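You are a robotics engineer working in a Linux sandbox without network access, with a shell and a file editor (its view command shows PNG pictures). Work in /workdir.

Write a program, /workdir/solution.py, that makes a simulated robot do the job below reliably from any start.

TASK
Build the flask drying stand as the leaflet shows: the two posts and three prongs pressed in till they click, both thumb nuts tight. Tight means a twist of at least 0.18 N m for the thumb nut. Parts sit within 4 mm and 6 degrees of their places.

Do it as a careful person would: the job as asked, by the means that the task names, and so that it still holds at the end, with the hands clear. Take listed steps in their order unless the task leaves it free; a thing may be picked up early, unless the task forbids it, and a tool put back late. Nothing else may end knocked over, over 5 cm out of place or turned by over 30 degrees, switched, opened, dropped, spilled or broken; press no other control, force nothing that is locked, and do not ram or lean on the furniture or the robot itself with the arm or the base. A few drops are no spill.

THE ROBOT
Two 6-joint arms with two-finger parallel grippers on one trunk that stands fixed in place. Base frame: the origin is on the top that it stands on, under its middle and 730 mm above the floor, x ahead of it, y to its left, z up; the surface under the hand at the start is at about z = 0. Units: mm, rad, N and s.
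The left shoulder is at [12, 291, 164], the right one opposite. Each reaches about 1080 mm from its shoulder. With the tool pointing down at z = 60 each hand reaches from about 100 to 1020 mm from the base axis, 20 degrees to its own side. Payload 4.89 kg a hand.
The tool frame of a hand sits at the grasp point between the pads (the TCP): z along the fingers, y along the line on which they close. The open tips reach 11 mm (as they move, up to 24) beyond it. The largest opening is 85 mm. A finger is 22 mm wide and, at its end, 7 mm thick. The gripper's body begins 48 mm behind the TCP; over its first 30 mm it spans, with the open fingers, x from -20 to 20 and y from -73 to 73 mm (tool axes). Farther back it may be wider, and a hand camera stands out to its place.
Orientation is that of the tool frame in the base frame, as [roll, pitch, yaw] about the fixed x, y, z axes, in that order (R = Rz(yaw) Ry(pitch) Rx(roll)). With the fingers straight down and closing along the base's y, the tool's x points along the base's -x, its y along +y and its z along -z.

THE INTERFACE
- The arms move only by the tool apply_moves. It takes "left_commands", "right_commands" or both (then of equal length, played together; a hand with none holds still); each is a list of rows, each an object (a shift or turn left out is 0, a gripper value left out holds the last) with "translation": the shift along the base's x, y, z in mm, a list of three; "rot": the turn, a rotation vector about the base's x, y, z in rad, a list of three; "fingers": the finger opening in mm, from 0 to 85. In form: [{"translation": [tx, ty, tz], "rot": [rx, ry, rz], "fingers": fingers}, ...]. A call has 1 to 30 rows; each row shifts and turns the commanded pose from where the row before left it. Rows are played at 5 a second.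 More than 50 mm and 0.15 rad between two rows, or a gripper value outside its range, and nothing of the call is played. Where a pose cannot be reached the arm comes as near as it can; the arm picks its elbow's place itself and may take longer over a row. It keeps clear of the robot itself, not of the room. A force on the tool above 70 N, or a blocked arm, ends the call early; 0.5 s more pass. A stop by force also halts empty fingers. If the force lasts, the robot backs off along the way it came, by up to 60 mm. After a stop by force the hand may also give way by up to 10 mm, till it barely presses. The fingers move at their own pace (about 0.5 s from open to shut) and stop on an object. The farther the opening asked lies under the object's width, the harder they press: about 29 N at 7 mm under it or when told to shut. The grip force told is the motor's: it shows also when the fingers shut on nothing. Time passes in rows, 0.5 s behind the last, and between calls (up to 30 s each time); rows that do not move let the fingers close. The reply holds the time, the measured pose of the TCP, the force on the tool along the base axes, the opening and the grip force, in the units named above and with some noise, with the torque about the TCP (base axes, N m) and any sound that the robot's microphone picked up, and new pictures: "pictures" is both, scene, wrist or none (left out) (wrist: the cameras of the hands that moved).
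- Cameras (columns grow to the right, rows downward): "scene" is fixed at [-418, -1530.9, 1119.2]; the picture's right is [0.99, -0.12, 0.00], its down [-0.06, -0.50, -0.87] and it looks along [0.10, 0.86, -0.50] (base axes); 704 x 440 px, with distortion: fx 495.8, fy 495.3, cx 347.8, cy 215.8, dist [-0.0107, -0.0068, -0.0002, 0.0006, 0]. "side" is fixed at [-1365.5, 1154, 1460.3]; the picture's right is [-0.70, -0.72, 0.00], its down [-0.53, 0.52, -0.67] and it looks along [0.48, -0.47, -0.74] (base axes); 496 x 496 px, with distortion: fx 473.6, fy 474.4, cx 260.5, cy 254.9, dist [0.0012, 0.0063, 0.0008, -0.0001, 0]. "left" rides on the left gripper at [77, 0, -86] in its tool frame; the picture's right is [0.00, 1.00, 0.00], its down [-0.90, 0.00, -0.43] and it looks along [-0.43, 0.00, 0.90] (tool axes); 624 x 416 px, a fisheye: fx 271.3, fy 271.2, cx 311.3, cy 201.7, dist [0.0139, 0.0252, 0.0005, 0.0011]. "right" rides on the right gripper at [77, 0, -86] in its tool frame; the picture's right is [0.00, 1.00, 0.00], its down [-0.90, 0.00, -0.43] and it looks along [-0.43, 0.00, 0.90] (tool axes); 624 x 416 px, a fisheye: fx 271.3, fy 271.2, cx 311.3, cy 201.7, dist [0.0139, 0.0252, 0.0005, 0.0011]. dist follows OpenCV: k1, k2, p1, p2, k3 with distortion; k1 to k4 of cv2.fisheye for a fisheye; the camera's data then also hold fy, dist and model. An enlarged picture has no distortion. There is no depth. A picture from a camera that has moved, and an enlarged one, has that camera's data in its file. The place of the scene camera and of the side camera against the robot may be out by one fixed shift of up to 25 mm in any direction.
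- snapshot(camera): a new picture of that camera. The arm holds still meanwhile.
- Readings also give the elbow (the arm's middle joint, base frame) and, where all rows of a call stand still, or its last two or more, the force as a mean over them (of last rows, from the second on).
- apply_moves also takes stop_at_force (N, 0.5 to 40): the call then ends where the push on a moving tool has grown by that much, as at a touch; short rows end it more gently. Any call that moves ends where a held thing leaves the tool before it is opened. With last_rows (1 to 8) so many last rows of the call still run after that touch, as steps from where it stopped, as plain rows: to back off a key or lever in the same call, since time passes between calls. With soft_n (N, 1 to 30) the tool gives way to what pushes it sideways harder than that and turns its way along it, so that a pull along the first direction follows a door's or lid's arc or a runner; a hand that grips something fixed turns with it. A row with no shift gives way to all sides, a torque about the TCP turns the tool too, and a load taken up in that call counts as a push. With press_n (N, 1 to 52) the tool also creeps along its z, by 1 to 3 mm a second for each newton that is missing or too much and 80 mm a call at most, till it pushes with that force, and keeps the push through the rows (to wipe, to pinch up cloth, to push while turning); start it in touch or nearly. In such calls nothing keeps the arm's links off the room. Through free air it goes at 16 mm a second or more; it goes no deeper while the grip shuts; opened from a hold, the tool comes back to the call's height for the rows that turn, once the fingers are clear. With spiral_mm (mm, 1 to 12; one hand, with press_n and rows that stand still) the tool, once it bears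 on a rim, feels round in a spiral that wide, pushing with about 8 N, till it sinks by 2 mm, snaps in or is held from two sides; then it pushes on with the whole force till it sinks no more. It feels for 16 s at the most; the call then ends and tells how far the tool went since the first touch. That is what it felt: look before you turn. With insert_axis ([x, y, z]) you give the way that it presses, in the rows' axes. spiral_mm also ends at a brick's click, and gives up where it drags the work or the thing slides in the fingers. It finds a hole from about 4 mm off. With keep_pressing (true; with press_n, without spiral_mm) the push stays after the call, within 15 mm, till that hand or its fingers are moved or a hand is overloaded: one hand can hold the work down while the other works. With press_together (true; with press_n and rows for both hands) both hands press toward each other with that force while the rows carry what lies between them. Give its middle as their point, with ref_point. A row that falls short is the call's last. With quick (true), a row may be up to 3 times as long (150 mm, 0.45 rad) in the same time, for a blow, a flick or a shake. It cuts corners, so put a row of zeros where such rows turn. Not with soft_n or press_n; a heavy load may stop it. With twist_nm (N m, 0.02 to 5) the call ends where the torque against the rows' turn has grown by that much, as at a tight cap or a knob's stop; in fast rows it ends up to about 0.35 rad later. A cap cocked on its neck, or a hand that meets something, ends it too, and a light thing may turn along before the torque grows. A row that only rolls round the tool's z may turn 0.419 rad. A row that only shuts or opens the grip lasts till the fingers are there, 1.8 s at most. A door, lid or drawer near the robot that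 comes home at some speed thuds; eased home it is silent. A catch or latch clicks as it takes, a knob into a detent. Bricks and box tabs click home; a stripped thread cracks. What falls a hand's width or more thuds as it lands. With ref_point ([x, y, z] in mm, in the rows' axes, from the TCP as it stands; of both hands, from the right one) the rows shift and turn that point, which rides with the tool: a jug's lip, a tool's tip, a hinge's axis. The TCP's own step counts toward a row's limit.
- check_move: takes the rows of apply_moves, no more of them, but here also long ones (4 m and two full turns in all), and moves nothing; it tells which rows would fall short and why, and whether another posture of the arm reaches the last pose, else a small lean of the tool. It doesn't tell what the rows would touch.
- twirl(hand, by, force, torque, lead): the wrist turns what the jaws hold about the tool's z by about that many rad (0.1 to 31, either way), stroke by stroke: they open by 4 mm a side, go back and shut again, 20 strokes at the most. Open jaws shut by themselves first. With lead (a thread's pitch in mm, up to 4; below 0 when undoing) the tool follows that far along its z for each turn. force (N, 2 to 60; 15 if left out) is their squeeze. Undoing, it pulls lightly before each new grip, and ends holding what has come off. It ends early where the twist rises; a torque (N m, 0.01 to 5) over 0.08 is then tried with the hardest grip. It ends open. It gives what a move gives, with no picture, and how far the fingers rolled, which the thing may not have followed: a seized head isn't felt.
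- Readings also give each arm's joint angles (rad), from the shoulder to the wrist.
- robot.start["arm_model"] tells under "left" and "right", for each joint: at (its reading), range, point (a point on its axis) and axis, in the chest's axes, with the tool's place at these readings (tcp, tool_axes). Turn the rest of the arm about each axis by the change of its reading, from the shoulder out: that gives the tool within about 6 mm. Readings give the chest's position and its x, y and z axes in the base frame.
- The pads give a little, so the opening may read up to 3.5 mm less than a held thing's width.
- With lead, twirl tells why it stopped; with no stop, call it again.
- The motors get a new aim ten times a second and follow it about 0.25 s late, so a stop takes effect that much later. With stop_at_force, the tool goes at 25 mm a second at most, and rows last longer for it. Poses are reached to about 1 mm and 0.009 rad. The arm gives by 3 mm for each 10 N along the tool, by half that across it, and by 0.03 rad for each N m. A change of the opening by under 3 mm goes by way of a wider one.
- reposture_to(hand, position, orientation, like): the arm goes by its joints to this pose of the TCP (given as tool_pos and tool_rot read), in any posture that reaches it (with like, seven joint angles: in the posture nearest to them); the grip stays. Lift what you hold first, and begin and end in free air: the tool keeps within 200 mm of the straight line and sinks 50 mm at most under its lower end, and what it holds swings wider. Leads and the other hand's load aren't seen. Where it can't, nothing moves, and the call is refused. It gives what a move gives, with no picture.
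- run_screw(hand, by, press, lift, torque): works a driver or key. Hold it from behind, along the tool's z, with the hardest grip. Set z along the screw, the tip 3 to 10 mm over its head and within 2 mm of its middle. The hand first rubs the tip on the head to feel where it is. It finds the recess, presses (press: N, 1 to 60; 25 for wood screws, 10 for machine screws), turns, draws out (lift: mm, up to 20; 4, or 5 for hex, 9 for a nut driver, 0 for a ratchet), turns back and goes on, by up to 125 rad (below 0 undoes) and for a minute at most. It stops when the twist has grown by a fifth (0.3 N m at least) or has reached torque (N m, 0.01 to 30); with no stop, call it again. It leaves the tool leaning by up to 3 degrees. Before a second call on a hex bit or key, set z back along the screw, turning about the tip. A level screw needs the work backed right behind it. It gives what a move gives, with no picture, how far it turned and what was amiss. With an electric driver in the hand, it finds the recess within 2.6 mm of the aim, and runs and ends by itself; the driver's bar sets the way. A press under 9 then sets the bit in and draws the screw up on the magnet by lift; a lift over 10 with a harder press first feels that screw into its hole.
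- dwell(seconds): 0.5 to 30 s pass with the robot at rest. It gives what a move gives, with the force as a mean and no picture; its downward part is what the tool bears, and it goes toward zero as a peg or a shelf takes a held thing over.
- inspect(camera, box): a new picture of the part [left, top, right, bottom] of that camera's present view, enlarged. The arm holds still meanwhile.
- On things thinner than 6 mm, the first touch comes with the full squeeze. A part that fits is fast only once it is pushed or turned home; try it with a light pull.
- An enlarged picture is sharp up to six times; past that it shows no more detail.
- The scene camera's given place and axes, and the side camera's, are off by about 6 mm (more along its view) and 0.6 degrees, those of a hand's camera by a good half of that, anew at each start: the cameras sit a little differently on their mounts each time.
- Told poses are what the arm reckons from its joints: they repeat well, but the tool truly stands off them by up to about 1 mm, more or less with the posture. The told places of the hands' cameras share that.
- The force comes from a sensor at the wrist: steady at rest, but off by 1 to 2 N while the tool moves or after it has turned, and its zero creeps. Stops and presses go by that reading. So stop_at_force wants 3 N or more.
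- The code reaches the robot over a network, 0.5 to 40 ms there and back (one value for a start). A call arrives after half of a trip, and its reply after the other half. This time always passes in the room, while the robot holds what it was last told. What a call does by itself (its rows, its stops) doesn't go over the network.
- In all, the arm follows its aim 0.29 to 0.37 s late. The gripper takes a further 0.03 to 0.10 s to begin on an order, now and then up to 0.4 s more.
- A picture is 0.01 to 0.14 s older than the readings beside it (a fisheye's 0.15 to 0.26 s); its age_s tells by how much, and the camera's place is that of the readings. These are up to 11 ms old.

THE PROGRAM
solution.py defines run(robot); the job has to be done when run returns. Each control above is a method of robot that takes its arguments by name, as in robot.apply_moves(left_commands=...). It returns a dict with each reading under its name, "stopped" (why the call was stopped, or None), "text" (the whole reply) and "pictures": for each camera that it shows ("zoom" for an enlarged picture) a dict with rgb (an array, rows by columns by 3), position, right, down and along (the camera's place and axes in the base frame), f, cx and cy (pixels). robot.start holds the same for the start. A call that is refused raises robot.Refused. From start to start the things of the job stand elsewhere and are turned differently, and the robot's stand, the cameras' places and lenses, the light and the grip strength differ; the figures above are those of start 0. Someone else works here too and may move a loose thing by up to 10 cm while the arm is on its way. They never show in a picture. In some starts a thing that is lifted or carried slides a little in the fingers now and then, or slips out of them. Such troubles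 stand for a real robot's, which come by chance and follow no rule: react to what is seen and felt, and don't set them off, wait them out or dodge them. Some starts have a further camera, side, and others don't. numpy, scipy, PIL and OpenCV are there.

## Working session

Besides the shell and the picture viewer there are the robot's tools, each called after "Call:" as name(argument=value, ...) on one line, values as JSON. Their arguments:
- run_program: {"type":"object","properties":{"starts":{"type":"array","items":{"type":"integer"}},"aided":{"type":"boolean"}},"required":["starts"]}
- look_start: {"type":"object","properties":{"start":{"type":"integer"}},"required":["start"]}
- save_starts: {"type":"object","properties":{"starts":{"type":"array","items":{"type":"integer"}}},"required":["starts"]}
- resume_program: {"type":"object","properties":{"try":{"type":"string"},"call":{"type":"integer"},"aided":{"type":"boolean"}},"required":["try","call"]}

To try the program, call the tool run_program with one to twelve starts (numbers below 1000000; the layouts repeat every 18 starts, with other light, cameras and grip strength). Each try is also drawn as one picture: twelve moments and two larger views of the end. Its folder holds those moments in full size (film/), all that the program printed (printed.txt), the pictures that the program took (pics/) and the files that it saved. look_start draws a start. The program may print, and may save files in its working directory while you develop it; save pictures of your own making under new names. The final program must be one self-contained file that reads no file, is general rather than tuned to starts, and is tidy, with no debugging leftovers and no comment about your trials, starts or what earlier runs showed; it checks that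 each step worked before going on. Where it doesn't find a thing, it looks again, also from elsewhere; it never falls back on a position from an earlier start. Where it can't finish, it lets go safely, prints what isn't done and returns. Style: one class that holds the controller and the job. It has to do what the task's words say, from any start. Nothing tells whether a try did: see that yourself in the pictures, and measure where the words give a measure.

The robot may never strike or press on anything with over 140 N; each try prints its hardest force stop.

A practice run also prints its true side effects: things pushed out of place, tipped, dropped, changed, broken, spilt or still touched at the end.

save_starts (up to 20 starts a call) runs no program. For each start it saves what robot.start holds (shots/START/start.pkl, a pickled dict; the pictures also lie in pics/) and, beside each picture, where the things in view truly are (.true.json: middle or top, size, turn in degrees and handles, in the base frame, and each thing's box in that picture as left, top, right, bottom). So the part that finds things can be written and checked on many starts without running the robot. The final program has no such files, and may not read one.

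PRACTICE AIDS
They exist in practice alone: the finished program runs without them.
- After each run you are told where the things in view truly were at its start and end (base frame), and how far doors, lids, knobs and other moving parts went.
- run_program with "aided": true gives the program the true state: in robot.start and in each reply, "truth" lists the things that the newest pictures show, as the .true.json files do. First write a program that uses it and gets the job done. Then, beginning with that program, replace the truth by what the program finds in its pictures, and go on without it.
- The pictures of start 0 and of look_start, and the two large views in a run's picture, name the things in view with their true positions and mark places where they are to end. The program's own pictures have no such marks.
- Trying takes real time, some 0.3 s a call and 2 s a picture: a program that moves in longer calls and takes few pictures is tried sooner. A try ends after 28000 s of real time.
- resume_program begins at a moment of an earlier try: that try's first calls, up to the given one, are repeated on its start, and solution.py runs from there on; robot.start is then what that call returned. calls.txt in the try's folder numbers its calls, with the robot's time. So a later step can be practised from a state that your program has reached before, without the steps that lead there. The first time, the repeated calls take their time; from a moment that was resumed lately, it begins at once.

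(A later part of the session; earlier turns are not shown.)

Call:
run_program(starts=[99,100,101,102,103,104,105,106,107,108,109,110], aided=true)

```text
start 99: the program ran to its end; ended at 1364 s after 729 calls; force stops 0; side effects: none; picture: runs/025_start99/film.png
truly, at the start (base frame, mm): drying stand base middle [336.0, 147.0, 26.0], turned -112.0 degrees; draining grid middle [284.0, 428.0, 5.0], turned -119.0 degrees; slotted shelf middle [85.0, 220.0, 5.0], turned -94.0 degrees; brush cup middle [143.0, 36.0, 35.0], turned -159.0 degrees; flask prong middle [342.0, -191.0, 70.0], turned -71.0 degrees; flask prong middle [358.0, -238.0, 70.0], turned -71.0 degrees; flask prong middle [374.0, -285.0, 70.0], turned -71.0 degrees; square post middle [310.0, -96.0, 78.0], turned -71.0 degrees; thumb nut middle [121.0, -224.0, 9.0], turned 55.0 degrees; square post middle [326.0, -143.0, 78.0], turned -71.0 degrees; thumb nut middle [505.0, -91.0, 9.0], turned 9.0 degrees; drying stand leaflet middle [591.0, 159.0, 133.0], turned -90.0 degrees; bud vase middle [630.0, -380.0, 75.0], turned -90.0 degrees; peg holder middle [342.0, -191.0, 9.0], turned -71.0 degrees; paper napkins middle [620.0, 560.0, 66.0], turned -78.0 degrees
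truly, at the end (base frame, mm): drying stand base middle [336.0, 147.0, 26.0], turned -112.0 degrees; draining grid middle [314.0, 189.0, 29.0], turned -112.0 degrees; slotted shelf middle [377.0, 129.0, 154.0], turned -113.0 degrees; brush cup middle [265.0, 71.0, 59.0], turned -173.0 degrees; flask prong middle [338.0, 248.0, 91.0], turned 70.0 degrees; flask prong middle [314.0, 188.0, 91.0], turned -78.0 degrees; flask prong middle [289.0, 128.0, 91.0], turned -82.0 degrees; square post middle [415.0, 222.0, 97.0], turned -113.0 degrees; thumb nut middle [289.0, 39.0, 35.0], turned -55.0 degrees; square post middle [339.0, 37.0, 97.0], turned -113.0 degrees; thumb nut middle [339.0, 37.0, 174.0], turned 174.0 degrees; drying stand leaflet middle [591.0, 159.0, 133.0], turned -90.0 degrees; peg holder middle [342.0, -191.0, 9.0], turned -71.0 degrees
grid:73 cup:64 post1:30 post2:28 shelf:27 nut1:FAIL195 nut2:106 prong1:28 prong2:78 prong3:29

start 100: the program ran to its end; ended at 933 s after 582 calls; force stops 0; side effects: none; picture: runs/025_start100/film.png
truly, at the start (base frame, mm): drying stand base middle [352.0, 126.0, 26.0], turned -94.0 degrees; draining grid middle [125.0, 248.0, 5.0], turned -28.0 degrees; slotted shelf middle [454.0, 431.0, 5.0], turned -90.0 degrees; brush cup middle [600.0, -308.0, 35.0], turned 3.0 degrees; flask prong middle [370.0, -233.0, 70.0], turned -109.0 degrees; flask prong middle [353.0, -281.0, 70.0], turned -109.0 degrees; flask prong middle [337.0, -328.0, 70.0], turned -109.0 degrees; square post middle [402.0, -139.0, 78.0], turned -109.0 degrees; thumb nut middle [193.0, -404.0, 9.0], turned -15.0 degrees; square post middle [386.0, -186.0, 78.0], turned -109.0 degrees; thumb nut middle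 [180.0, -288.0, 9.0], turned 138.0 degrees; drying stand leaflet middle [585.0, 35.0, 133.0], turned -82.0 degrees; bud vase middle [680.0, -430.0, 75.0], turned -90.0 degrees; peg holder middle [370.0, -233.0, 9.0], turned -109.0 degrees
truly, at the end (base frame, mm): drying stand base middle [351.0, 126.0, 26.0], turned -94.0 degrees; draining grid middle [318.0, 159.0, 29.0], turned -94.0 degrees; slotted shelf middle [396.0, 123.0, 154.0], turned -94.0 degrees; brush cup middle [309.0, 32.0, 59.0], turned -1.0 degrees; flask prong middle [318.0, 159.0, 91.0], turned -7.0 degrees; flask prong middle [322.0, 224.0, 91.0], turned -39.0 degrees; flask prong middle [313.0, 94.0, 91.0], turned -92.0 degrees; square post middle [403.0, 223.0, 97.0], turned -94.0 degrees; thumb nut middle [403.0, 223.0, 174.0], turned -21.0 degrees; square post middle [390.0, 24.0, 97.0], turned -94.0 degrees; thumb nut middle [390.0, 24.0, 174.0], turned -136.0 degrees; drying stand leaflet middle [585.0, 35.0, 133.0], turned -82.0 degrees; peg holder middle [370.0, -234.0, 9.0], turned -109.0 degrees
grid:35 cup:28 post1:52 post2:68 shelf:30 nut1:109 nut2:27 prong1:78 prong2:29 prong3:62

start 101: the program ran to its end; ended at 1214 s after 725 calls; force stops 0; side effects: none; picture: runs/025_start101/film.png
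truly, at the start (base frame, mm): drying stand base middle [272.0, -92.0, 26.0], turned 128.0 degrees; draining grid middle [88.0, 185.0, 5.0], turned 43.0 degrees; slotted shelf middle [368.0, 228.0, 5.0], turned -153.0 degrees; brush cup middle [460.0, -579.0, 35.0], turned -159.0 degrees; flask prong middle [305.0, -447.0, 70.0], turned -109.0 degrees; flask prong middle [289.0, -494.0, 70.0], turned -109.0 degrees; flask prong middle [273.0, -542.0, 70.0], turned -109.0 degrees; square post middle [337.0, -352.0, 78.0], turned -109.0 degrees; thumb nut middle [191.0, -362.0, 9.0], turned -75.0 degrees; square post middle [321.0, -400.0, 78.0], turned -109.0 degrees; thumb nut middle [70.0, -198.0, 9.0], turned -80.0 degrees; drying stand leaflet middle [566.0, -191.0, 133.0], turned -80.0 degrees
truly, at the end (base frame, mm): drying stand base middle [269.0, -93.0, 26.0], turned 129.0 degrees; draining grid middle [316.0, -93.0, 29.0], turned -51.0 degrees; slotted shelf middle [233.0, -120.0, 154.0], turned 128.0 degrees; brush cup middle [237.0, 5.0, 59.0], turned -70.0 degrees; flask prong middle [356.0, -145.0, 91.0], turned -80.0 degrees; flask prong middle [316.0, -94.0, 91.0], turned -53.0 degrees; flask prong middle [275.0, -43.0, 91.0], turned -74.0 degrees; square post middle [296.0, -199.0, 97.0], turned -51.0 degrees; thumb nut middle [296.0, -199.0, 174.0], turned 174.0 degrees; square post middle [171.0, -43.0, 97.0], turned -52.0 degrees; thumb nut middle [171.0, -43.0, 174.0], turned -70.0 degrees; drying stand leaflet middle [567.0, -191.0, 133.0], turned -80.0 degrees; peg holder middle [302.0, -451.0, 9.0], turned -108.0 degrees
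grid:63 cup:148 post1:67 post2:30 shelf:41 nut1:128 nut2:31 prong1:33 prong2:27 prong3:79

start 102: the program ran to its end; ended at 1191 s after 666 calls; force stops 0; side effects: none; picture: runs/025_start102/film.png
truly, at the start (base frame, mm): drying stand base middle [213.0, 85.0, 26.0], turned -89.0 degrees; draining grid middle [-58.0, 257.0, 5.0], turned 126.0 degrees; slotted shelf middle [262.0, 364.0, 5.0], turned -60.0 degrees; brush cup middle [-30.0, -294.0, 35.0], turned -8.0 degrees; flask prong middle [295.0, -192.0, 70.0], turned -101.0 degrees; flask prong middle [285.0, -241.0, 70.0], turned -101.0 degrees; flask prong middle [276.0, -290.0, 70.0], turned -101.0 degrees; square post middle [314.0, -94.0, 78.0], turned -101.0 degrees; thumb nut middle [161.0, -288.0, 9.0], turned 23.0 degrees; square post middle [304.0, -143.0, 78.0], turned -101.0 degrees; thumb nut middle [93.0, 85.0, 9.0], turned -168.0 degrees; bud vase middle [530.0, -380.0, 75.0], turned -90.0 degrees; drying stand leaflet middle [503.0, 144.0, 133.0], turned -89.0 degrees; paper napkins middle [520.0, 560.0, 66.0], turned -78.0 degrees; peg holder middle [295.0, -192.0, 9.0], turned -101.0 degrees; napkin holder middle [520.0, 560.0, 47.0], turned -78.0 degrees
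truly, at the end (base frame, mm): drying stand base middle [213.0, 85.0, 26.0], turned -89.0 degrees; draining grid middle [176.0, 115.0, 29.0], turned 91.0 degrees; slotted shelf middle [259.0, 86.0, 154.0], turned -89.0 degrees; brush cup middle [179.0, -13.0, 59.0], turned -37.0 degrees; flask prong middle [175.0, 179.0, 91.0], turned -29.0 degrees; flask prong middle [177.0, 114.0, 91.0], turned -152.0 degrees; flask prong middle [178.0, 49.0, 91.0], turned -89.0 degrees; square post middle [256.0, 186.0, 97.0], turned -88.0 degrees; thumb nut middle [256.0, 186.0, 174.0], turned 65.0 degrees; square post middle [260.0, -14.0, 97.0], turned -88.0 degrees; thumb nut middle [449.0, -176.0, 14.0], turned -45.0 degrees; peg holder middle [295.0, -192.0, 9.0], turned -101.0 degrees; drying stand leaflet middle [503.0, 144.0, 133.0], turned -89.0 degrees
grid:31 cup:31 post1:30 post2:78 shelf:40 nut1:62 nut2:FAIL207 prong1:28 prong2:28 prong3:27

start 103: the program ran to its end; ended at 3728 s after 1839 calls; force stops 0; side effects: none; picture: runs/025_start103/film.png
truly, at the start (base frame, mm): drying stand base middle [386.0, 80.0, 26.0], turned -116.0 degrees; draining grid middle [146.0, 205.0, 5.0], turned -52.0 degrees; slotted shelf middle [459.0, 363.0, 5.0], turned -89.0 degrees; brush cup middle [507.0, -125.0, 35.0], turned 13.0 degrees; flask prong middle [413.0, -240.0, 70.0], turned -92.0 degrees; flask prong middle [411.0, -290.0, 70.0], turned -92.0 degrees; flask prong middle [409.0, -340.0, 70.0], turned -92.0 degrees; square post middle [416.0, -140.0, 78.0], turned -92.0 degrees; thumb nut middle [323.0, -372.0, 9.0], turned -14.0 degrees; square post middle [415.0, -190.0, 78.0], turned -92.0 degrees; thumb nut middle [222.0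, -93.0, 9.0], turned -156.0 degrees; bud vase middle [680.0, -430.0, 75.0], turned -90.0 degrees; drying stand leaflet middle [653.0, 109.0, 133.0], turned -90.0 degrees; peg holder middle [413.0, -240.0, 9.0], turned -92.0 degrees
truly, at the end (base frame, mm): drying stand base middle [386.0, 80.0, 26.0], turned -116.0 degrees; draining grid middle [367.0, 122.0, 29.0], turned -115.0 degrees; slotted shelf middle [459.0, 363.0, 5.0], turned -89.0 degrees; brush cup middle [311.0, 8.0, 59.0], turned 27.0 degrees; flask prong middle [394.0, 181.0, 91.0], turned -25.0 degrees; flask prong middle [366.0, 122.0, 91.0], turned 103.0 degrees; flask prong middle [338.0, 63.0, 91.0], turned -58.0 degrees; square post middle [469.0, 150.0, 97.0], turned -115.0 degrees; thumb nut middle [323.0, -372.0, 9.0], turned -14.0 degrees; square post middle [363.0, 75.0, 41.0], turned 50.0 degrees; thumb nut middle [222.0, -93.0, 9.0], turned -156.0 degrees; drying stand leaflet middle [653.0, 109.0, 133.0], turned -90.0 degrees; peg holder middle [413.0, -240.0, 9.0], turned -92.0 degrees
grid:64 cup:62 post1:31 post2:FAIL1369 prong1:28 prong2:199 prong3:28

start 104: the program ran to its end; ended at 743 s after 467 calls; force stops 0; side effects: none; picture: runs/025_start104/film.png
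truly, at the start (base frame, mm): drying stand base middle [305.0, 68.0, 26.0], turned -97.0 degrees; draining grid middle [180.0, 336.0, 5.0], turned -101.0 degrees; slotted shelf middle [408.0, 386.0, 5.0], turned -90.0 degrees; brush cup middle [555.0, -180.0, 35.0], turned -169.0 degrees; flask prong middle [409.0, -270.0, 70.0], turned -95.0 degrees; flask prong middle [404.0, -319.0, 70.0], turned -95.0 degrees; flask prong middle [400.0, -369.0, 70.0], turned -95.0 degrees; square post middle [418.0, -170.0, 78.0], turned -95.0 degrees; thumb nut middle [222.0, -285.0, 9.0], turned -43.0 degrees; square post middle [413.0, -220.0, 78.0], turned -95.0 degrees; thumb nut middle [297.0, -237.0, 9.0], turned 178.0 degrees; drying stand leaflet middle [583.0, 125.0, 133.0], turned -82.0 degrees; bud vase middle [680.0, -430.0, 75.0], turned -90.0 degrees; peg holder middle [409.0, -270.0, 9.0], turned -95.0 degrees
truly, at the end (base frame, mm): drying stand base middle [305.0, 68.0, 26.0], turned -97.0 degrees; draining grid middle [273.0, 102.0, 29.0], turned -96.0 degrees; slotted shelf middle [350.0, 63.0, 154.0], turned -97.0 degrees; brush cup middle [258.0, -24.0, 59.0], turned 124.0 degrees; flask prong middle [280.0, 167.0, 91.0], turned 50.0 degrees; flask prong middle [273.0, 102.0, 91.0], turned 51.0 degrees; flask prong middle [266.0, 38.0, 91.0], turned 143.0 degrees; square post middle [361.0, 162.0, 97.0], turned -97.0 degrees; thumb nut middle [361.0, 162.0, 174.0], turned 69.0 degrees; square post middle [339.0, -36.0, 97.0], turned -97.0 degrees; thumb nut middle [339.0, -36.0, 174.0], turned 172.0 degrees; drying stand leaflet middle [583.0, 125.0, 133.0], turned -82.0 degrees; peg holder middle [408.0, -270.0, 9.0], turned -95.0 degrees
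grid:27 cup:99 post1:33 post2:29 shelf:84 nut1:25 nut2:27 prong1:29 prong2:32 prong3:28

start 105: the program ran to its end; ended at 1808 s after 983 calls; force stops 0; side effects: none; picture: runs/025_start105/film.png
truly, at the start (base frame, mm): drying stand base middle [251.0, 156.0, 26.0], turned 127.0 degrees; draining grid middle [205.0, 520.0, 5.0], turned -159.0 degrees; slotted shelf middle [380.0, 499.0, 5.0], turned 93.0 degrees; brush cup middle [464.0, 149.0, 35.0], turned -55.0 degrees; flask prong middle [445.0, -176.0, 70.0], turned -90.0 degrees; flask prong middle [445.0, -226.0, 70.0], turned -90.0 degrees; flask prong middle [446.0, -276.0, 70.0], turned -90.0 degrees; square post middle [444.0, -76.0, 78.0], turned -90.0 degrees; thumb nut middle [212.0, -201.0, 9.0], turned -39.0 degrees; square post middle [445.0, -126.0, 78.0], turned -90.0 degrees; thumb nut middle [348.0, -220.0, 9.0], turned 100.0 degrees; drying stand leaflet middle [635.0, 165.0, 133.0], turned -89.0 degrees; bud vase middle [680.0, -330.0, 75.0], turned -90.0 degrees; peg holder middle [445.0, -176.0, 9.0], turned -90.0 degrees
truly, at the end (base frame, mm): drying stand base middle [250.0, 156.0, 26.0], turned 127.0 degrees; draining grid middle [296.0, 154.0, 29.0], turned 127.0 degrees; slotted shelf middle [215.0, 128.0, 154.0], turned 127.0 degrees; brush cup middle [221.0, 255.0, 59.0], turned -20.0 degrees; flask prong middle [530.0, 72.0, 7.0], turned -2.0 degrees; flask prong middle [267.0, 74.0, 31.0], turned 74.0 degrees; flask prong middle [258.0, 206.0, 91.0], turned 5.0 degrees; square post middle [275.0, 49.0, 97.0], turned -52.0 degrees; thumb nut middle [154.0, 208.0, 174.0], turned -94.0 degrees; square post middle [154.0, 208.0,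 97.0], turned -53.0 degrees; thumb nut middle [310.0, -68.0, 14.0], turned -90.0 degrees; drying stand leaflet middle [635.0, 165.0, 133.0], turned -89.0 degrees
grid:33 cup:63 post1:30 post2:114 shelf:116 nut1:FAIL153 nut2:31 prong1:FAIL162 prong2:FAIL182 prong3:28

start 106: the program ran to its end; ended at 1292 s after 753 calls; force stops 0; side effects: dry post0 was dropped, not set down; dry shelf was dropped, not set down; dry post1 was dropped, not set down; picture: runs/025_start106/film.png
truly, at the start (base frame, mm): drying stand base middle [283.0, 16.0, 26.0], turned 18.0 degrees; draining grid middle [205.0, 238.0, 5.0], turned 144.0 degrees; slotted shelf middle [478.0, 291.0, 5.0], turned -115.0 degrees; brush cup middle [133.0, -149.0, 35.0], turned 8.0 degrees; flask prong middle [425.0, -358.0, 70.0], turned -84.0 degrees; flask prong middle [431.0, -408.0, 70.0], turned -84.0 degrees; flask prong middle [436.0, -458.0, 70.0], turned -84.0 degrees; square post middle [415.0, -259.0, 78.0], turned -84.0 degrees; thumb nut middle [433.0, -126.0, 9.0], turned 180.0 degrees; square post middle [420.0, -309.0, 78.0], turned -84.0 degrees; thumb nut middle [230.0, -162.0, 9.0], turned -5.0 degrees; drying stand leaflet middle [611.0, -93.0, 133.0], turned -93.0 degrees; peg holder middle [425.0, -358.0, 9.0], turned -84.0 degrees; bud vase middle [680.0, -530.0, 75.0], turned -90.0 degrees; paper napkins middle [670.0, 410.0, 66.0], turned -78.0 degrees
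truly, at the end (base frame, mm): drying stand base middle [283.0, 16.0, 26.0], turned 18.0 degrees; draining grid middle [266.0, -27.0, 29.0], turned -162.0 degrees; slotted shelf middle [270.0, 59.0, 154.0], turned -162.0 degrees; brush cup middle [387.0, 11.0, 59.0], turned 26.0 degrees; flask prong middle [204.0, -47.0, 91.0], turned 142.0 degrees; flask prong middle [266.0, -27.0, 91.0], turned -73.0 degrees; flask prong middle [328.0, -8.0, 91.0], turned -12.0 degrees; square post middle [174.0, 29.0, 97.0], turned 18.0 degrees; thumb nut middle [516.0, 101.0, 9.0], turned 166.0 degrees; square post middle [365.0, 89.0, 97.0], turned -162.0 degrees; thumb nut middle [174.0, 29.0, 174.0], turned 12.0 degrees; drying stand leaflet middle [614.0, -94.0, 133.0], turned -94.0 degrees; peg holder middle [426.0, -358.0, 9.0], turned -84.0 degrees
grid:29 cup:28 post1:176 post2:83 shelf:63 nut1:30 nut2:FAIL164 prong1:65 prong2:28 prong3:29

start 107: the program ran to its end; ended at 693 s after 463 calls; force stops 0; side effects: none; picture: runs/025_start107/film.png
truly, at the start (base frame, mm): drying stand base middle [306.0, 105.0, 26.0], turned 144.0 degrees; draining grid middle [269.0, 381.0, 5.0], turned 33.0 degrees; slotted shelf middle [530.0, 322.0, 5.0], turned 15.0 degrees; brush cup middle [304.0, -294.0, 35.0], turned -73.0 degrees; flask prong middle [452.0, -225.0, 70.0], turned -98.0 degrees; flask prong middle [445.0, -275.0, 70.0], turned -98.0 degrees; flask prong middle [438.0, -324.0, 70.0], turned -98.0 degrees; square post middle [465.0, -126.0, 78.0], turned -98.0 degrees; thumb nut middle [310.0, -83.0, 9.0], turned -94.0 degrees; square post middle [459.0, -176.0, 78.0], turned -98.0 degrees; thumb nut middle [281.0, -197.0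, 9.0], turned 9.0 degrees; drying stand leaflet middle [634.0, 8.0, 133.0], turned -89.0 degrees; bud vase middle [680.0, -430.0, 75.0], turned -90.0 degrees; peg holder middle [452.0, -225.0, 9.0], turned -98.0 degrees; paper napkins middle [670.0, 510.0, 66.0], turned -78.0 degrees; napkin holder middle [670.0, 510.0, 47.0], turned -78.0 degrees
truly, at the end (base frame, mm): drying stand base middle [306.0, 105.0, 26.0], turned 144.0 degrees; draining grid middle [351.0, 118.0, 29.0], turned -36.0 degrees; slotted shelf middle [280.0, 69.0, 154.0], turned -36.0 degrees; brush cup middle [249.0, 191.0, 59.0], turned 101.0 degrees; flask prong middle [404.0, 79.0, 91.0], turned -66.0 degrees; flask prong middle [351.0, 117.0, 91.0], turned -36.0 degrees; flask prong middle [299.0, 155.0, 91.0], turned 24.0 degrees; square post middle [360.0, 10.0, 97.0], turned -36.0 degrees; thumb nut middle [361.0, 11.0, 174.0], turned -100.0 degrees; square post middle [199.0, 128.0, 97.0], turned -36.0 degrees; thumb nut middle [199.0, 128.0, 174.0], turned -99.0 degrees; drying stand leaflet middle [647.0, 5.0, 133.0], turned -92.0 degrees
grid:30 cup:29 post1:32 post2:27 shelf:59 nut1:29 nut2:104 prong1:32 prong2:29 prong3:30

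start 108: the program ran to its end; ended at 1198 s after 684 calls; force stops 0; side effects: none; picture: runs/025_start108/film.png
truly, at the start (base frame, mm): drying stand base middle [350.0, 52.0, 26.0], turned -82.0 degrees; draining grid middle [181.0, 263.0, 5.0], turned -87.0 degrees; slotted shelf middle [514.0, 389.0, 5.0], turned -123.0 degrees; brush cup middle [263.0, -163.0, 35.0], turned -110.0 degrees; flask prong middle [400.0, -283.0, 70.0], turned -77.0 degrees; flask prong middle [412.0, -332.0, 70.0], turned -77.0 degrees; flask prong middle [423.0, -381.0, 70.0], turned -77.0 degrees; square post middle [378.0, -186.0, 78.0], turned -77.0 degrees; thumb nut middle [289.0, -237.0, 9.0], turned -122.0 degrees; square post middle [389.0, -235.0, 78.0], turned -77.0 degrees; thumb nut middle [561.0, -334.0, 9.0], turned 146.0 degrees; drying stand leaflet middle [625.0, -36.0, 133.0], turned -90.0 degrees; bud vase middle [680.0, -430.0, 75.0], turned -90.0 degrees; peg holder middle [400.0, -283.0, 9.0], turned -77.0 degrees; paper napkins middle [670.0, 510.0, 66.0], turned -78.0 degrees
truly, at the end (base frame, mm): drying stand base middle [350.0, 51.0, 26.0], turned -82.0 degrees; draining grid middle [310.0, 77.0, 29.0], turned -81.0 degrees; slotted shelf middle [395.0, 58.0, 154.0], turned -82.0 degrees; brush cup middle [328.0, -51.0, 59.0], turned -105.0 degrees; flask prong middle [205.0, -70.0, 7.0], turned -180.0 degrees; flask prong middle [310.0, 76.0, 91.0], turned 97.0 degrees; flask prong middle [319.0, 12.0, 91.0], turned -160.0 degrees; square post middle [380.0, 157.0, 97.0], turned -82.0 degrees; thumb nut middle [408.0, -41.0, 174.0], turned 23.0 degrees; square post middle [408.0, -41.0, 97.0], turned -82.0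 degrees; thumb nut middle [380.0, 157.0, 174.0], turned -128.0 degrees; peg holder middle [401.0, -283.0, 9.0], turned -77.0 degrees; drying stand leaflet middle [625.0, -36.0, 133.0], turned -90.0 degrees
grid:29 cup:29 post1:29 post2:29 shelf:37 nut1:27 nut2:152 prong1:FAIL159 prong2:35 prong3:93

start 109: the program ran to its end; ended at 825 s after 559 calls; force stops 0; side effects: none; picture: runs/025_start109/film.png
truly, at the start (base frame, mm): drying stand base middle [353.0, 95.0, 26.0], turned -95.0 degrees; draining grid middle [132.0, 229.0, 5.0], turned -97.0 degrees; slotted shelf middle [419.0, 437.0, 5.0], turned 49.0 degrees; brush cup middle [356.0, -412.0, 35.0], turned 150.0 degrees; flask prong middle [447.0, -221.0, 70.0], turned -76.0 degrees; flask prong middle [460.0, -270.0, 70.0], turned -76.0 degrees; flask prong middle [472.0, -318.0, 70.0], turned -76.0 degrees; square post middle [423.0, -124.0, 78.0], turned -76.0 degrees; thumb nut middle [165.0, -242.0, 9.0], turned 44.0 degrees; square post middle [435.0, -173.0, 78.0], turned -76.0 degrees; thumb nut middle [243.0, -107.0, 9.0], turned -88.0 degrees; peg holder middle [447.0, -221.0, 9.0], turned -76.0 degrees; bud vase middle [680.0, -430.0, 75.0], turned -90.0 degrees; drying stand leaflet middle [637.0, -6.0, 133.0], turned -89.0 degrees
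truly, at the end (base frame, mm): drying stand base middle [353.0, 95.0, 26.0], turned -95.0 degrees; draining grid middle [320.0, 128.0, 29.0], turned -95.0 degrees; slotted shelf middle [398.0, 90.0, 154.0], turned 85.0 degrees; brush cup middle [309.0, 1.0, 59.0], turned -39.0 degrees; flask prong middle [325.0, 192.0, 91.0], turned -6.0 degrees; flask prong middle [320.0, 128.0, 91.0], turned 84.0 degrees; flask prong middle [314.0, 63.0, 91.0], turned -39.0 degrees; square post middle [407.0, 190.0, 97.0], turned -95.0 degrees; thumb nut middle [389.0, -9.0, 174.0], turned 69.0 degrees; square post middle [389.0, -9.0, 97.0], turned -95.0 degrees; thumb nut middle [407.0, 190.0, 174.0], turned -140.0 degrees; drying stand leaflet middle [637.0, -6.0, 133.0], turned -89.0 degrees; peg holder middle [448.0, -221.0, 9.0], turned -76.0 degrees
grid:28 cup:91 post1:33 post2:27 shelf:59 nut1:117 nut2:28 prong1:31 prong2:28 prong3:61

start 110: the program ran to its end; ended at 1067 s after 707 calls; force stops 0; side effects: none; picture: runs/025_start110/film.png
truly, at the start (base frame, mm): drying stand base middle [279.0, -29.0, 26.0], turned -68.0 degrees; draining grid middle [103.0, 235.0, 5.0], turned 98.0 degrees; slotted shelf middle [366.0, 257.0, 5.0], turned -103.0 degrees; brush cup middle [63.0, -189.0, 35.0], turned 87.0 degrees; flask prong middle [257.0, -352.0, 70.0], turned -97.0 degrees; flask prong middle [250.0, -402.0, 70.0], turned -97.0 degrees; flask prong middle [244.0, -451.0, 70.0], turned -97.0 degrees; square post middle [269.0, -253.0, 78.0], turned -97.0 degrees; thumb nut middle [85.0, 31.0, 9.0], turned -146.0 degrees; square post middle [263.0, -303.0, 78.0], turned -97.0 degrees; thumb nut middle [410.0, -270.0, 9.0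], turned -18.0 degrees; drying stand leaflet middle [550.0, -32.0, 133.0], turned -91.0 degrees; bud vase middle [580.0, -530.0, 75.0], turned -90.0 degrees; peg holder middle [257.0, -352.0, 9.0], turned -97.0 degrees
truly, at the end (base frame, mm): drying stand base middle [279.0, -27.0, 26.0], turned -69.0 degrees; draining grid middle [235.0, -12.0, 29.0], turned 111.0 degrees; slotted shelf middle [321.0, -12.0, 154.0], turned -69.0 degrees; brush cup middle [170.0, 175.0, 35.0], turned -11.0 degrees; flask prong middle [212.0, 48.0, 91.0], turned 21.0 degrees; flask prong middle [235.0, -12.0, 91.0], turned -39.0 degrees; flask prong middle [258.0, -73.0, 91.0], turned -70.0 degrees; square post middle [285.0, 82.0, 97.0], turned -159.0 degrees; thumb nut middle [357.0, -105.0, 174.0], turned -111.0 degrees; square post middle [357.0, -105.0, 97.0], turned -159.0 degrees; thumb nut middle [285.0, 82.0, 174.0], turned -150.0 degrees; drying stand leaflet middle [550.0, -32.0, 133.0], turned -91.0 degrees; peg holder middle [257.0, -352.0, 9.0], turned -97.0 degrees
grid:28 cup:FAIL146 post1:106 post2:68 shelf:28 nut1:86 nut2:77 prong1:30 prong2:26 prong3:30
```

```bash
cd /workdir; for s in 99 102 105 106 108 110; do echo "=== $s"; grep -n "TEST DROP\|PRINT\|> install\|< examine\|plan .* None\|plan_push" runs/025_start$s/log.txt | cut -c1-200 | awk '{k=$0; sub(/^[0-9]+:/,"",k); if(k!=p) print; p=k}' | head -70; done > /tmp/o.txt; wc /tmp/o.txt; awk '/=== 99/,/=== 105/' /tmp/o.txt | cut -c1-175
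```

```text
  386  3105 16030 /tmp/o.txt
=== 99
133:> install grid
164:PRINT Setback: a move ended early: stopped in row 5 (right hand): the held thing left the tool; the commanded pose is now the measured one
167:> install grid
197:  < examine True at [282.6 427.1   5.4] yaw 61.2 tilt 0.0 | TRUE d [0.6 0.1 0.4] yaw -119.0 tilt 0 
255:> install cup
280:  TEST DROP cup row 3
285:PRINT Setback: a move ended early: test drop
288:> install cup
320:  < examine True at [249.9  70.3  68.1] yaw -0.1 tilt 0.1 | TRUE d [0.9 1.3 0.1] yaw 179.0 tilt 0 
378:> install post 1
436:> install post 2
496:> install shelf
551:> install nut 1
578:  TEST DROP nut 1 row 10
583:PRINT Setback: a move ended early: test drop
586:> install nut 1
653:  < examine False at [413.8 152.8   9.1] yaw 108.4 tilt 0.4 | TRUE d [123.8 113.8 -25.9] yaw -55.0 tilt 37 
734:PRINT Setback: a move ended early: it fell short
735:> install nut 1
780:  < examine True at [294.4  39.   37.2] yaw 14.9 tilt 90.0 | TRUE d [ 4.4 -0.   2.2] yaw -55.0 tilt 37 
781:  plan nut 1 None 0.1s
785:   plan nut 1 None 0.1s
803:   plan nut 1 None 0.5s
806:   plan nut 1 None 0.4s
809:   plan nut 1 None 0.5s
815:   plan nut 1 None 0.4s
820:  plan_push nut 1 ('left', array([306.,  23.,  26.]), array([-0.82, -0.58,  0.  ]), 100, 'gain 7') 1.7s
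834:> install nut 1
866:  < examine True at [290.   35.7  37.5] yaw -95.4 tilt 90.0 | TRUE d [ 0.  -3.3  2.5] yaw -55.0 tilt 37 
867:  plan nut 1 None 0.1s
871:   plan nut 1 None 0.1s
889:   plan nut 1 None 0.4s
906:  plan_push nut 1 ('left', array([271.,  28.,  26.]), array([-0.37,  0.93,  0.  ]), 20, 'gain -3') 1.6s
919:> install nut 1
975:  < examine True at [292.4  35.5  37.5] yaw -53.9 tilt 90.0 | TRUE d [ 2.4 -3.5  2.5] yaw -55.0 tilt 38 
976:  plan nut 1 None 0.1s
980:   plan nut 1 None 0.1s
998:   plan nut 1 None 0.4s
1001:   plan nut 1 None 0.3s
1007:   plan nut 1 None 0.4s
1015:  plan_push nut 1 ('left', array([282.,  18.,  26.]), array([-0.85,  0.52,  0.  ]), 20, 'gain 0') 1.7s
1027:> install nut 1
1071:  < examine True at [294.1  38.7  37.6] yaw -174.4 tilt 90.0 | TRUE d [ 4.1 -0.3  2.6] yaw -55.0 tilt 38 
1072:  plan nut 1 None 0.1s
1076:   plan nut 1 None 0.1s
1094:   plan nut 1 None 0.4s
1097:   plan nut 1 None 0.5s
1100:   plan nut 1 None 0.4s
1111:  plan_push nut 1 ('left', array([306.,  22.,  26.]), array([-0.83, -0.56,  0.  ]), 100, 'gain 10') 1.6s
1124:> install nut 1
1153:  < examine True at [292.3  34.8  37.9] yaw -58.5 tilt 90.0 | TRUE d [ 2.3 -4.2  2.9] yaw -55.0 tilt 38 
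1154:  plan nut 1 None 0.1s
1158:   plan nut 1 None 0.1s
1176:   plan nut 1 None 0.4s
1193:  plan_push nut 1 ('left', array([282.,  18.,  26.]), array([-0.85,  0.53,  0.  ]), 40, 'gain 0') 1.7s
1207:> install nut 2
1209:  plan nut 2 None 2.3s
1236:  TEST DROP nut 2 row 7
1241:PRINT Setback: a move ended early: test drop
1244:> install nut 2
1276:  < examine True at [ 302.7 -214.1    8.8] yaw 1.7 tilt 0.0 | TRUE d [ 0.7  0.9 -0.2] yaw 14.0 tilt 0 
1277:  plan nut 2 None 2.1s
1281:   plan nut 2 None 1.9s
1284:   plan nut 2 None 2.1s
1287:   plan nut 2 None 2.0s
1290:   plan nut 2 None 1.9s
1293:   plan nut 2 None 1.8s
1296:   plan nut 2 None 2.1s
1299:   plan nut 2 None 1.4s
1336:> install nut 2
=== 102
204:> install grid
260:> install cup
319:> install post 1
391:> install post 2
413:   TEST DROP post 2 row 3
419:PRINT Setback: a move ended early: test drop
422:> install post 2
458:  < examine True at [285.3 -77.8  41.5] yaw 85.6 tilt 75.8 | TRUE d [-0.7 -0.8  0.5] yaw -110.0 tilt 76 
480:PRINT Setback: the fingers met something on the way down to the post 2
482:> install post 2
543:> install shelf
611:> install nut 1
640:   TEST DROP nut 1 row 4
646:PRINT Setback: a move ended early: test drop
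649:> install nut 1
681:  < examine True at [ 258.  -367.5    8.8] yaw -3.9 tilt 0.0 | TRUE d [-0.  -0.5 -0.2] yaw -150.0 tilt 0 
731:> install nut 2
755:  TEST DROP nut 2 row 0
760:PRINT Setback: a move ended early: test drop
763:> install nut 2
796:  < examine True at [ 82.8 158.9   9.2] yaw 175.6 tilt 180.0 | TRUE d [-0.2 -0.1  0.2] yaw 45.0 tilt 180 
797:  plan nut 2 None 0.0s
801:   plan nut 2 None 0.0s
819:   plan nut 2 None 1.1s
859:> install nut 2
861:  plan nut 2 None 0.1s
895:> install nut 2
947:  < examine True at [ 434.8 -160.5   14.2] yaw 68.1 tilt 90.0 | TRUE d [-0.2  0.5  0.2] yaw -22.0 tilt 90 
948:  plan nut 2 None 0.1s
952:   plan nut 2 None 0.1s
998:> install nut 2
1000:  plan nut 2 None 0.1s
1045:> install nut 2
1094:  < examine True at [481.3 -92.5  14.1] yaw 6.6 tilt 90.0 | TRUE d [0.3 0.5 0.1] yaw -85.0 tilt 90 
1095:  plan nut 2 None 0.1s
1099:   plan nut 2 None 0.1s
1117:   plan nut 2 None 0.4s
1120:   plan nut 2 None 0.5s
1123:   plan nut 2 None 0.4s
1134:  plan_push nut 2 ('right', array([489., -83.,   3.]), array([-0.86, -0.52,  0.  ]), 100, 'gain 60') 0.9s
1146:> install nut 2
1178:  < examine True at [448.6 -89.5   8.7] yaw 0.3 tilt 0.0 | TRUE d [ 0.6 -0.5 -0.3] yaw 178.0 tilt 0 
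1179:  plan nut 2 None 2.2s
1183:   plan nut 2 None 2.3s
1186:   plan nut 2 None 2.4s
1189:   plan nut 2 None 2.5s
1192:   plan nut 2 None 2.6s
1195:   plan nut 2 None 2.5s
1198:   plan nut 2 None 2.6s
1245:> install prong 1
1316:> install prong 2
1376:> install prong 3
1459:PRINT grid:31 cup:31 post1:30 post2:78 shelf:40 nut1:62 nut2:FAIL207 prong1:28 prong2:28 prong3:27
=== 105
```

```bash
cd /workdir; awk '/=== 105/,/=== 999/' /tmp/o.txt | grep -v "plan .* None" | cut -c1-165; for s in 105 106 108 110; do echo == $s; grep -n "TEST DROP\|PRINT\|> install\|< examine\|plan_push" runs/025_start$s/log.txt | cut -c1-165| tail -n +42 | head -60; done
```

```text
=== 105
122:> install grid
180:> install cup
207:  TEST DROP cup row 0
212:PRINT Setback: a move ended early: test drop
215:> install cup
244:  < examine True at [472.8 146.   35. ] yaw -0.2 tilt 0.1 | TRUE d [0.8 0.  0. ] yaw -57.0 tilt 0 
328:> install post 1
390:> install post 2
414:  TEST DROP post 2 row 5
419:PRINT Setback: a move ended early: test drop
422:> install post 2
448:  < examine True at [367.6  10.9  17.2] yaw 131.0 tilt 81.9 | TRUE d [ 0.6 -0.1 -0.8] yaw -51.0 tilt 81 
482:> install post 2
508:PRINT Setback: a move ended early: stopped in row 5 (right hand): the held thing left the tool; the commanded pose is now the measured one
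511:> install post 2
540:  < examine True at [ 266.  -106.2    6.8] yaw -6.5 tilt 90.0 | TRUE d [ 1.  -0.2 -0.2] yaw -178.0 tilt 90 
620:> install shelf
790:PRINT Setback: the shelf does not show on its seat
791:> install shelf
819:  < examine True at [136.5 144.2  17.6] yaw 127.0 tilt 27.4 | TRUE d [0.5 0.2 0.6] yaw 127.0 tilt 28 
880:> install nut 1
903:  TEST DROP nut 1 row 4
908:PRINT Setback: a move ended early: test drop
911:> install nut 1
947:  < examine True at [418.7 -14.7   9.1] yaw 177.0 tilt 180.0 | TRUE d [-0.3  0.3  0.1] yaw 102.0 tilt 180 
1010:> install nut 1
1063:> install nut 1
1115:> install nut 1
1169:> install nut 1
1231:> install nut 1
1285:> install nut 2
1342:> install prong 1
1366:  TEST DROP prong 1 row 5
1371:PRINT Setback: a move ended early: test drop
1374:> install prong 1
1407:  < examine True at [530.6  72.    7.5] yaw -92.5 tilt 90.1 | TRUE d [ 0.6 -0.   0.5] yaw -2.0 tilt 91 
1447:  plan_push prong 1 ('left', array([527.,   3.,   3.]), array([-0.93,  0.37,  0.  ]), 100, 'gain 47') 0.7s
1459:> install prong 1
1488:  < examine True at [530.5  72.1   7.5] yaw -93.3 tilt 90.1 | TRUE d [0.5 0.1 0.5] yaw -2.0 tilt 91 
1528:  plan_push prong 1 ('left', array([526.,   3.,   3.]), array([-0.93,  0.37,  0.  ]), 100, 'gain 46') 0.9s
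1541:> install prong 1
=== 106
107:> install grid
161:> install cup
245:> install post 1
309:  TEST DROP post 1 row 14
314:PRINT Setback: a move ended early: test drop
317:> install post 1
350:  < examine True at [140.4  95.4  22.1] yaw -83.4 tilt 78.2 | TRUE d [  1.4 -21.6   4.1] yaw 96.0 tilt 102 
402:  < examine True at [140.5  95.5  21.8] yaw -83.6 tilt 78.2 | TRUE d [  1.5 -21.5   3.8] yaw 96.0 tilt 102 
502:PRINT Setback: the post 1 did not go home
503:> install post 1
590:  < examine True at [250.7 217.8   6.8] yaw 1.5 tilt 90.0 | TRUE d [ 0.7 -1.2 -0.2] yaw 65.0 tilt 90 
671:> install post 2
695:  TEST DROP post 2 row 10
700:PRINT Setback: a move ended early: test drop
703:> install post 2
733:  < examine True at [441.   36.4  22.8] yaw 177.9 tilt 76.8 | TRUE d [ 0.  -0.6 -1.2] yaw 78.0 tilt 77 
767:> install post 2
845:> install shelf
870:  TEST DROP shelf row 3
875:PRINT Setback: a move ended early: test drop
878:> install shelf
907:  < examine True at [374.  192.5   4.8] yaw 23.5 tilt 0.0 | TRUE d [ 0.  -1.5 -0.2] yaw -156.0 tilt 0 
964:> install nut 1
1020:> install nut 2
1046:  TEST DROP nut 2 row 5
1051:PRINT Setback: a move ended early: test drop
1054:> install nut 2
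1086:  < examine True at [501.3  13.7   9. ] yaw -178.6 tilt 180.0 | TRUE d [ 1.3 -0.3  0. ] yaw 165.0 tilt 180 
1126:  plan_push nut 2 ('left', array([501.,  -5.,   3.]), array([0.31, 0.95, 0.  ]), 20, 'gain -1') 1.4s
1140:> install nut 2
1172:  < examine True at [509.   28.3   9. ] yaw -178.5 tilt 180.0 | TRUE d [ 1.   0.3 -0. ] yaw 161.0 tilt 180 
1212:  plan_push nut 2 ('left', array([508.,  10.,   2.]), array([0.3 , 0.95, 0.  ]), 20, 'gain -2') 1.1s
1228:> install nut 2
1260:  < examine True at [510.6  46.5   8.9] yaw 180.0 tilt 179.9 | TRUE d [ 0.6 -0.5 -0.1] yaw 167.0 tilt 180 
1300:  plan_push nut 2 ('left', array([509.,  28.,   2.]), array([0.33, 0.94, 0.  ]), 20, 'gain -1') 1.1s
1313:> install nut 2
1345:  < examine True at [512.7  65.7   9. ] yaw -179.6 tilt 179.9 | TRUE d [ 0.7 -0.3 -0. ] yaw 166.0 tilt 180 
1385:  plan_push nut 2 ('left', array([512.,  47.,   2.]), array([0.32, 0.95, 0.  ]), 20, 'gain -5') 1.4s
1398:> install nut 2
1430:  < examine True at [514.5  84.6   9. ] yaw -179.1 tilt 180.0 | TRUE d [ 0.5 -0.4  0. ] yaw 164.0 tilt 180 
=== 108
106:> install grid
160:> install cup
217:> install post 1
279:> install post 2
336:> install shelf
362:  TEST DROP shelf row 9
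367:PRINT Setback: a move ended early: test drop
370:> install shelf
404:> install nut 1
457:> install nut 2
484:  TEST DROP nut 2 row 6
489:PRINT Setback: a move ended early: test drop
492:> install nut 2
528:  < examine True at [ 517.8 -177.9   14.3] yaw -92.9 tilt 90.0 | TRUE d [ 0.8 -0.9  0.3] yaw -6.0 tilt 90 
568:  plan_push nut 2 ('right', array([ 519., -169.,    3.]), array([-0.52, -0.85,  0.  ]), 40, 'gain 9') 1.0s
584:> install nut 2
616:  < examine True at [ 511.5 -196.    14. ] yaw -57.2 tilt 90.0 | TRUE d [-0.5  0.  -0. ] yaw 35.0 tilt 90 
656:  plan_push nut 2 ('right', array([ 519., -181.,    4.]), array([-0.58, -0.82,  0.  ]), 40, 'gain 16') 0.8s
669:> install nut 2
701:  < examine True at [ 501.5 -229.5   14.3] yaw -31.0 tilt 90.0 | TRUE d [-0.5 -0.5  0.3] yaw 59.0 tilt 90 
754:> install nut 2
791:> install nut 2
847:> install prong 1
871:  TEST DROP prong 1 row 4
876:PRINT Setback: a move ended early: test drop
879:> install prong 1
908:  < examine True at [ 451.4 -106.3    7.3] yaw -110.8 tilt 90.2 | TRUE d [-0.6 -0.3  0.3] yaw -21.0 tilt 91 
946:> install prong 1
1008:PRINT Setback: the base is not where it was seen
1009:> install prong 1
1056:PRINT Setback: the base is not where it was seen
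1057:> install prong 1
1104:PRINT Setback: the base is not where it was seen
1105:> install prong 1
1152:PRINT Setback: the base is not where it was seen
1153:> install prong 1
1201:PRINT Setback: the base is not where it was seen
1214:> install prong 2
1295:> install prong 3
1321:  TEST DROP prong 3 row 10
1326:PRINT Setback: a move ended early: test drop
1329:> install prong 3
1361:  < examine True at [266.8 -11.4  27.8] yaw -9.3 tilt 110.5 | TRUE d [-0.2 -0.4 -0.2] yaw -94.0 tilt 110 
1401:  plan_push prong 3 ('right', array([260., -18.,   2.]), array([-0.29,  0.96,  0.  ]), 40, 'gain 17') 0.4s
1414:> install prong 3
1446:  < examine True at [265.8   6.8  27.5] yaw -21.9 tilt 110.4 | TRUE d [-0.2 -0.2 -0.5] yaw 127.0 tilt 110 
1508:PRINT grid:29 cup:29 post1:29 post2:29 shelf:37 nut1:27 nut2:152 prong1:FAIL159 prong2:35 prong3:93
=== 110
138:> install grid
191:> install cup
214:  TEST DROP cup row 4
219:PRINT Setback: a move ended early: test drop
222:> install cup
255:  < examine True at [ 218.3 -204.5   24.3] yaw 90.6 tilt 90.1 | TRUE d [ 0.3 -0.5  0.3] yaw 5.0 tilt 90 
309:> install cup
354:PRINT Setback: the base is not where it was seen
355:> install cup
386:PRINT Setback: the base is not where it was seen
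387:> install cup
418:PRINT Setback: the base is not where it was seen
419:> install cup
450:PRINT Setback: the base is not where it was seen
451:> install cup
482:PRINT Setback: the base is not where it was seen
495:> install post 1
530:   TEST DROP post 1 row 3
536:PRINT Setback: a move ended early: test drop
539:> install post 1
575:  < examine True at [ 206.1 -241.    16.5] yaw -8.1 tilt 101.8 | TRUE d [ 1.1 -0.  -0.5] yaw -99.0 tilt 102 
609:> install post 1
666:PRINT Setback: the post 1 did not go home
667:> install post 1
720:> install post 2
746:  TEST DROP post 2 row 0
751:PRINT Setback: a move ended early: test drop
754:> install post 2
781:  < examine True at [ 363.9 -361.5    6.8] yaw 157.1 tilt 90.0 | TRUE d [ 0.9 -0.5 -0.2] yaw -116.0 tilt 90 
857:> install shelf
913:> install nut 1
966:  < examine True at [ 379.9 -210.2   14.1] yaw -101.1 tilt 90.0 | TRUE d [ 0.9 -0.2  0.1] yaw -10.0 tilt 90 
995:  TEST DROP nut 1 row 0
1000:PRINT Setback: a move ended early: test drop
1003:> install nut 1
1035:  < examine True at [ 331.9 -303.1    8.7] yaw -0.5 tilt 0.0 | TRUE d [ 0.9 -0.1 -0.3] yaw 128.0 tilt 0 
1091:> install nut 2
1117:  TEST DROP nut 2 row 0
1122:PRINT Setback: a move ended early: test drop
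1125:> install nut 2
1158:  < examine True at [155.9  31.3   8.6] yaw -0.7 tilt 0.0 | TRUE d [ 0.9  0.3 -0.4] yaw -132.0 tilt 0 
1195:> install nut 2
1249:> install prong 1
1325:> install prong 2
1393:> install prong 3
1451:PRINT grid:28 cup:FAIL146 post1:106 post2:68 shelf:28 nut1:86 nut2:77 prong1:30 prong2:26 prong3:30
== 105
1541:> install prong 1
1570:  < examine True at [530.4  72.    7.4] yaw -93.3 tilt 90.1 | TRUE d [ 0.4 -0.   0.4] yaw -2.0 tilt 91 
1610:  plan_push prong 1 ('left', array([526.,   3.,   3.]), array([-0.93,  0.37,  0.  ]), 100, 'gain 44') 1.0s
1625:> install prong 1
1654:  < examine True at [530.4  71.9   7.5] yaw -93.0 tilt 90.1 | TRUE d [ 0.4 -0.1  0.5] yaw -2.0 tilt 91 
1694:  plan_push prong 1 ('left', array([526.,   3.,   3.]), array([-0.93,  0.37,  0.  ]), 100, 'gain 46') 1.0s
1707:> install prong 1
1736:  < examine True at [530.4  71.9   7.4] yaw -93.3 tilt 90.1 | TRUE d [ 0.4 -0.1  0.4] yaw -2.0 tilt 91 
1776:  plan_push prong 1 ('left', array([526.,   3.,   3.]), array([-0.93,  0.37,  0.  ]), 100, 'gain 47') 0.7s
1789:> install prong 1
1818:  < examine True at [530.5  71.9   7.5] yaw -93.2 tilt 90.1 | TRUE d [ 0.5 -0.1  0.5] yaw -2.0 tilt 91 
1858:  plan_push prong 1 ('left', array([526.,   3.,   3.]), array([-0.93,  0.37,  0.  ]), 100, 'gain 45') 0.8s
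1874:> install prong 2
1897:  TEST DROP prong 2 row 8
1902:PRINT Setback: a move ended early: test drop
1905:> install prong 2
1937:  < examine False at [296.4 153.8  64.3] yaw -52.7 tilt 0.3 | TRUE d [29.4 79.8 33.3] yaw 74.0 tilt 91 
1982:  < examine True at [530.4  71.8   7.6] yaw -92.3 tilt 90.1 | TRUE d [ 0.4 -0.2  0.6] yaw -2.0 tilt 91 
2022:  plan_push prong 2 ('left', array([526.,   3.,   3.]), array([-0.93,  0.37,  0.  ]), 100, 'gain 44') 0.8s
2035:> install prong 2
2064:  < examine True at [530.5  71.9   7.5] yaw -93.2 tilt 90.1 | TRUE d [ 0.5 -0.1  0.5] yaw -2.0 tilt 91 
2104:  plan_push prong 2 ('left', array([526.,   3.,   3.]), array([-0.93,  0.37,  0.  ]), 100, 'gain 47') 0.7s
2119:> install prong 2
2148:  < examine True at [530.4  72.    7.4] yaw -93.4 tilt 90.1 | TRUE d [0.4 0.  0.4] yaw -2.0 tilt 91 
2188:  plan_push prong 2 ('left', array([526.,   3.,   2.]), array([-0.93,  0.37,  0.  ]), 100, 'gain 44') 0.8s
2203:> install prong 2
2232:  < examine True at [530.7  71.9   7.3] yaw -92.9 tilt 90.1 | TRUE d [ 0.7 -0.1  0.3] yaw -2.0 tilt 91 
2272:  plan_push prong 2 ('left', array([527.,   3.,   2.]), array([-0.93,  0.37,  0.  ]), 100, 'gain 46') 0.7s
2285:> install prong 2
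2314:  < examine True at [530.4  72.    7.4] yaw -93.1 tilt 90.1 | TRUE d [0.4 0.  0.4] yaw -2.0 tilt 91 
2354:  plan_push prong 2 ('left', array([526.,   3.,   3.]), array([-0.93,  0.37,  0.  ]), 100, 'gain 47') 0.7s
2368:> install prong 2
2397:  < examine True at [530.5  71.9   7.5] yaw -92.8 tilt 90.1 | TRUE d [ 0.5 -0.1  0.5] yaw -2.0 tilt 91 
2437:  plan_push prong 2 ('left', array([526.,   3.,   3.]), array([-0.93,  0.37,  0.  ]), 100, 'gain 48') 0.6s
2452:> install prong 3
2523:PRINT grid:33 cup:63 post1:30 post2:114 shelf:116 nut1:FAIL153 nut2:31 prong1:FAIL162 prong2:FAIL182 prong3:28
== 106
1470:  plan_push nut 2 ('left', array([514.,  66.,   3.]), array([0.31, 0.95, 0.  ]), 20, 'gain -2') 1.3s
1484:> install nut 2
1516:  < examine True at [517.2 102.4   9.1] yaw -177.5 tilt 180.0 | TRUE d [ 1.2 -0.6  0.1] yaw 164.0 tilt 180 
1556:  plan_push nut 2 ('left', array([517., 121.,   3.]), array([-0.93, -0.37,  0.  ]), 40, 'gain 3') 2.2s
1570:> install prong 1
1596:  TEST DROP prong 1 row 12
1601:PRINT Setback: a move ended early: test drop
1604:> install prong 1
1636:  < examine True at [246.7 -88.1  27.2] yaw 147.3 tilt 110.0 | TRUE d [-0.3 -1.1 -0.8] yaw 131.0 tilt 110 
1695:> install prong 2
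1765:> install prong 3
1850:PRINT grid:29 cup:28 post1:176 post2:83 shelf:63 nut1:30 nut2:FAIL164 prong1:65 prong2:28 prong3:29
== 108
1329:> install prong 3
1361:  < examine True at [266.8 -11.4  27.8] yaw -9.3 tilt 110.5 | TRUE d [-0.2 -0.4 -0.2] yaw -94.0 tilt 110 
1401:  plan_push prong 3 ('right', array([260., -18.,   2.]), array([-0.29,  0.96,  0.  ]), 40, 'gain 17') 0.4s
1414:> install prong 3
1446:  < examine True at [265.8   6.8  27.5] yaw -21.9 tilt 110.4 | TRUE d [-0.2 -0.2 -0.5] yaw 127.0 tilt 110 
1508:PRINT grid:29 cup:29 post1:29 post2:29 shelf:37 nut1:27 nut2:152 prong1:FAIL159 prong2:35 prong3:93
== 110
1195:> install nut 2
1249:> install prong 1
1325:> install prong 2
1393:> install prong 3
1451:PRINT grid:28 cup:FAIL146 post1:106 post2:68 shelf:28 nut1:86 nut2:77 prong1:30 prong2:26 prong3:30
```

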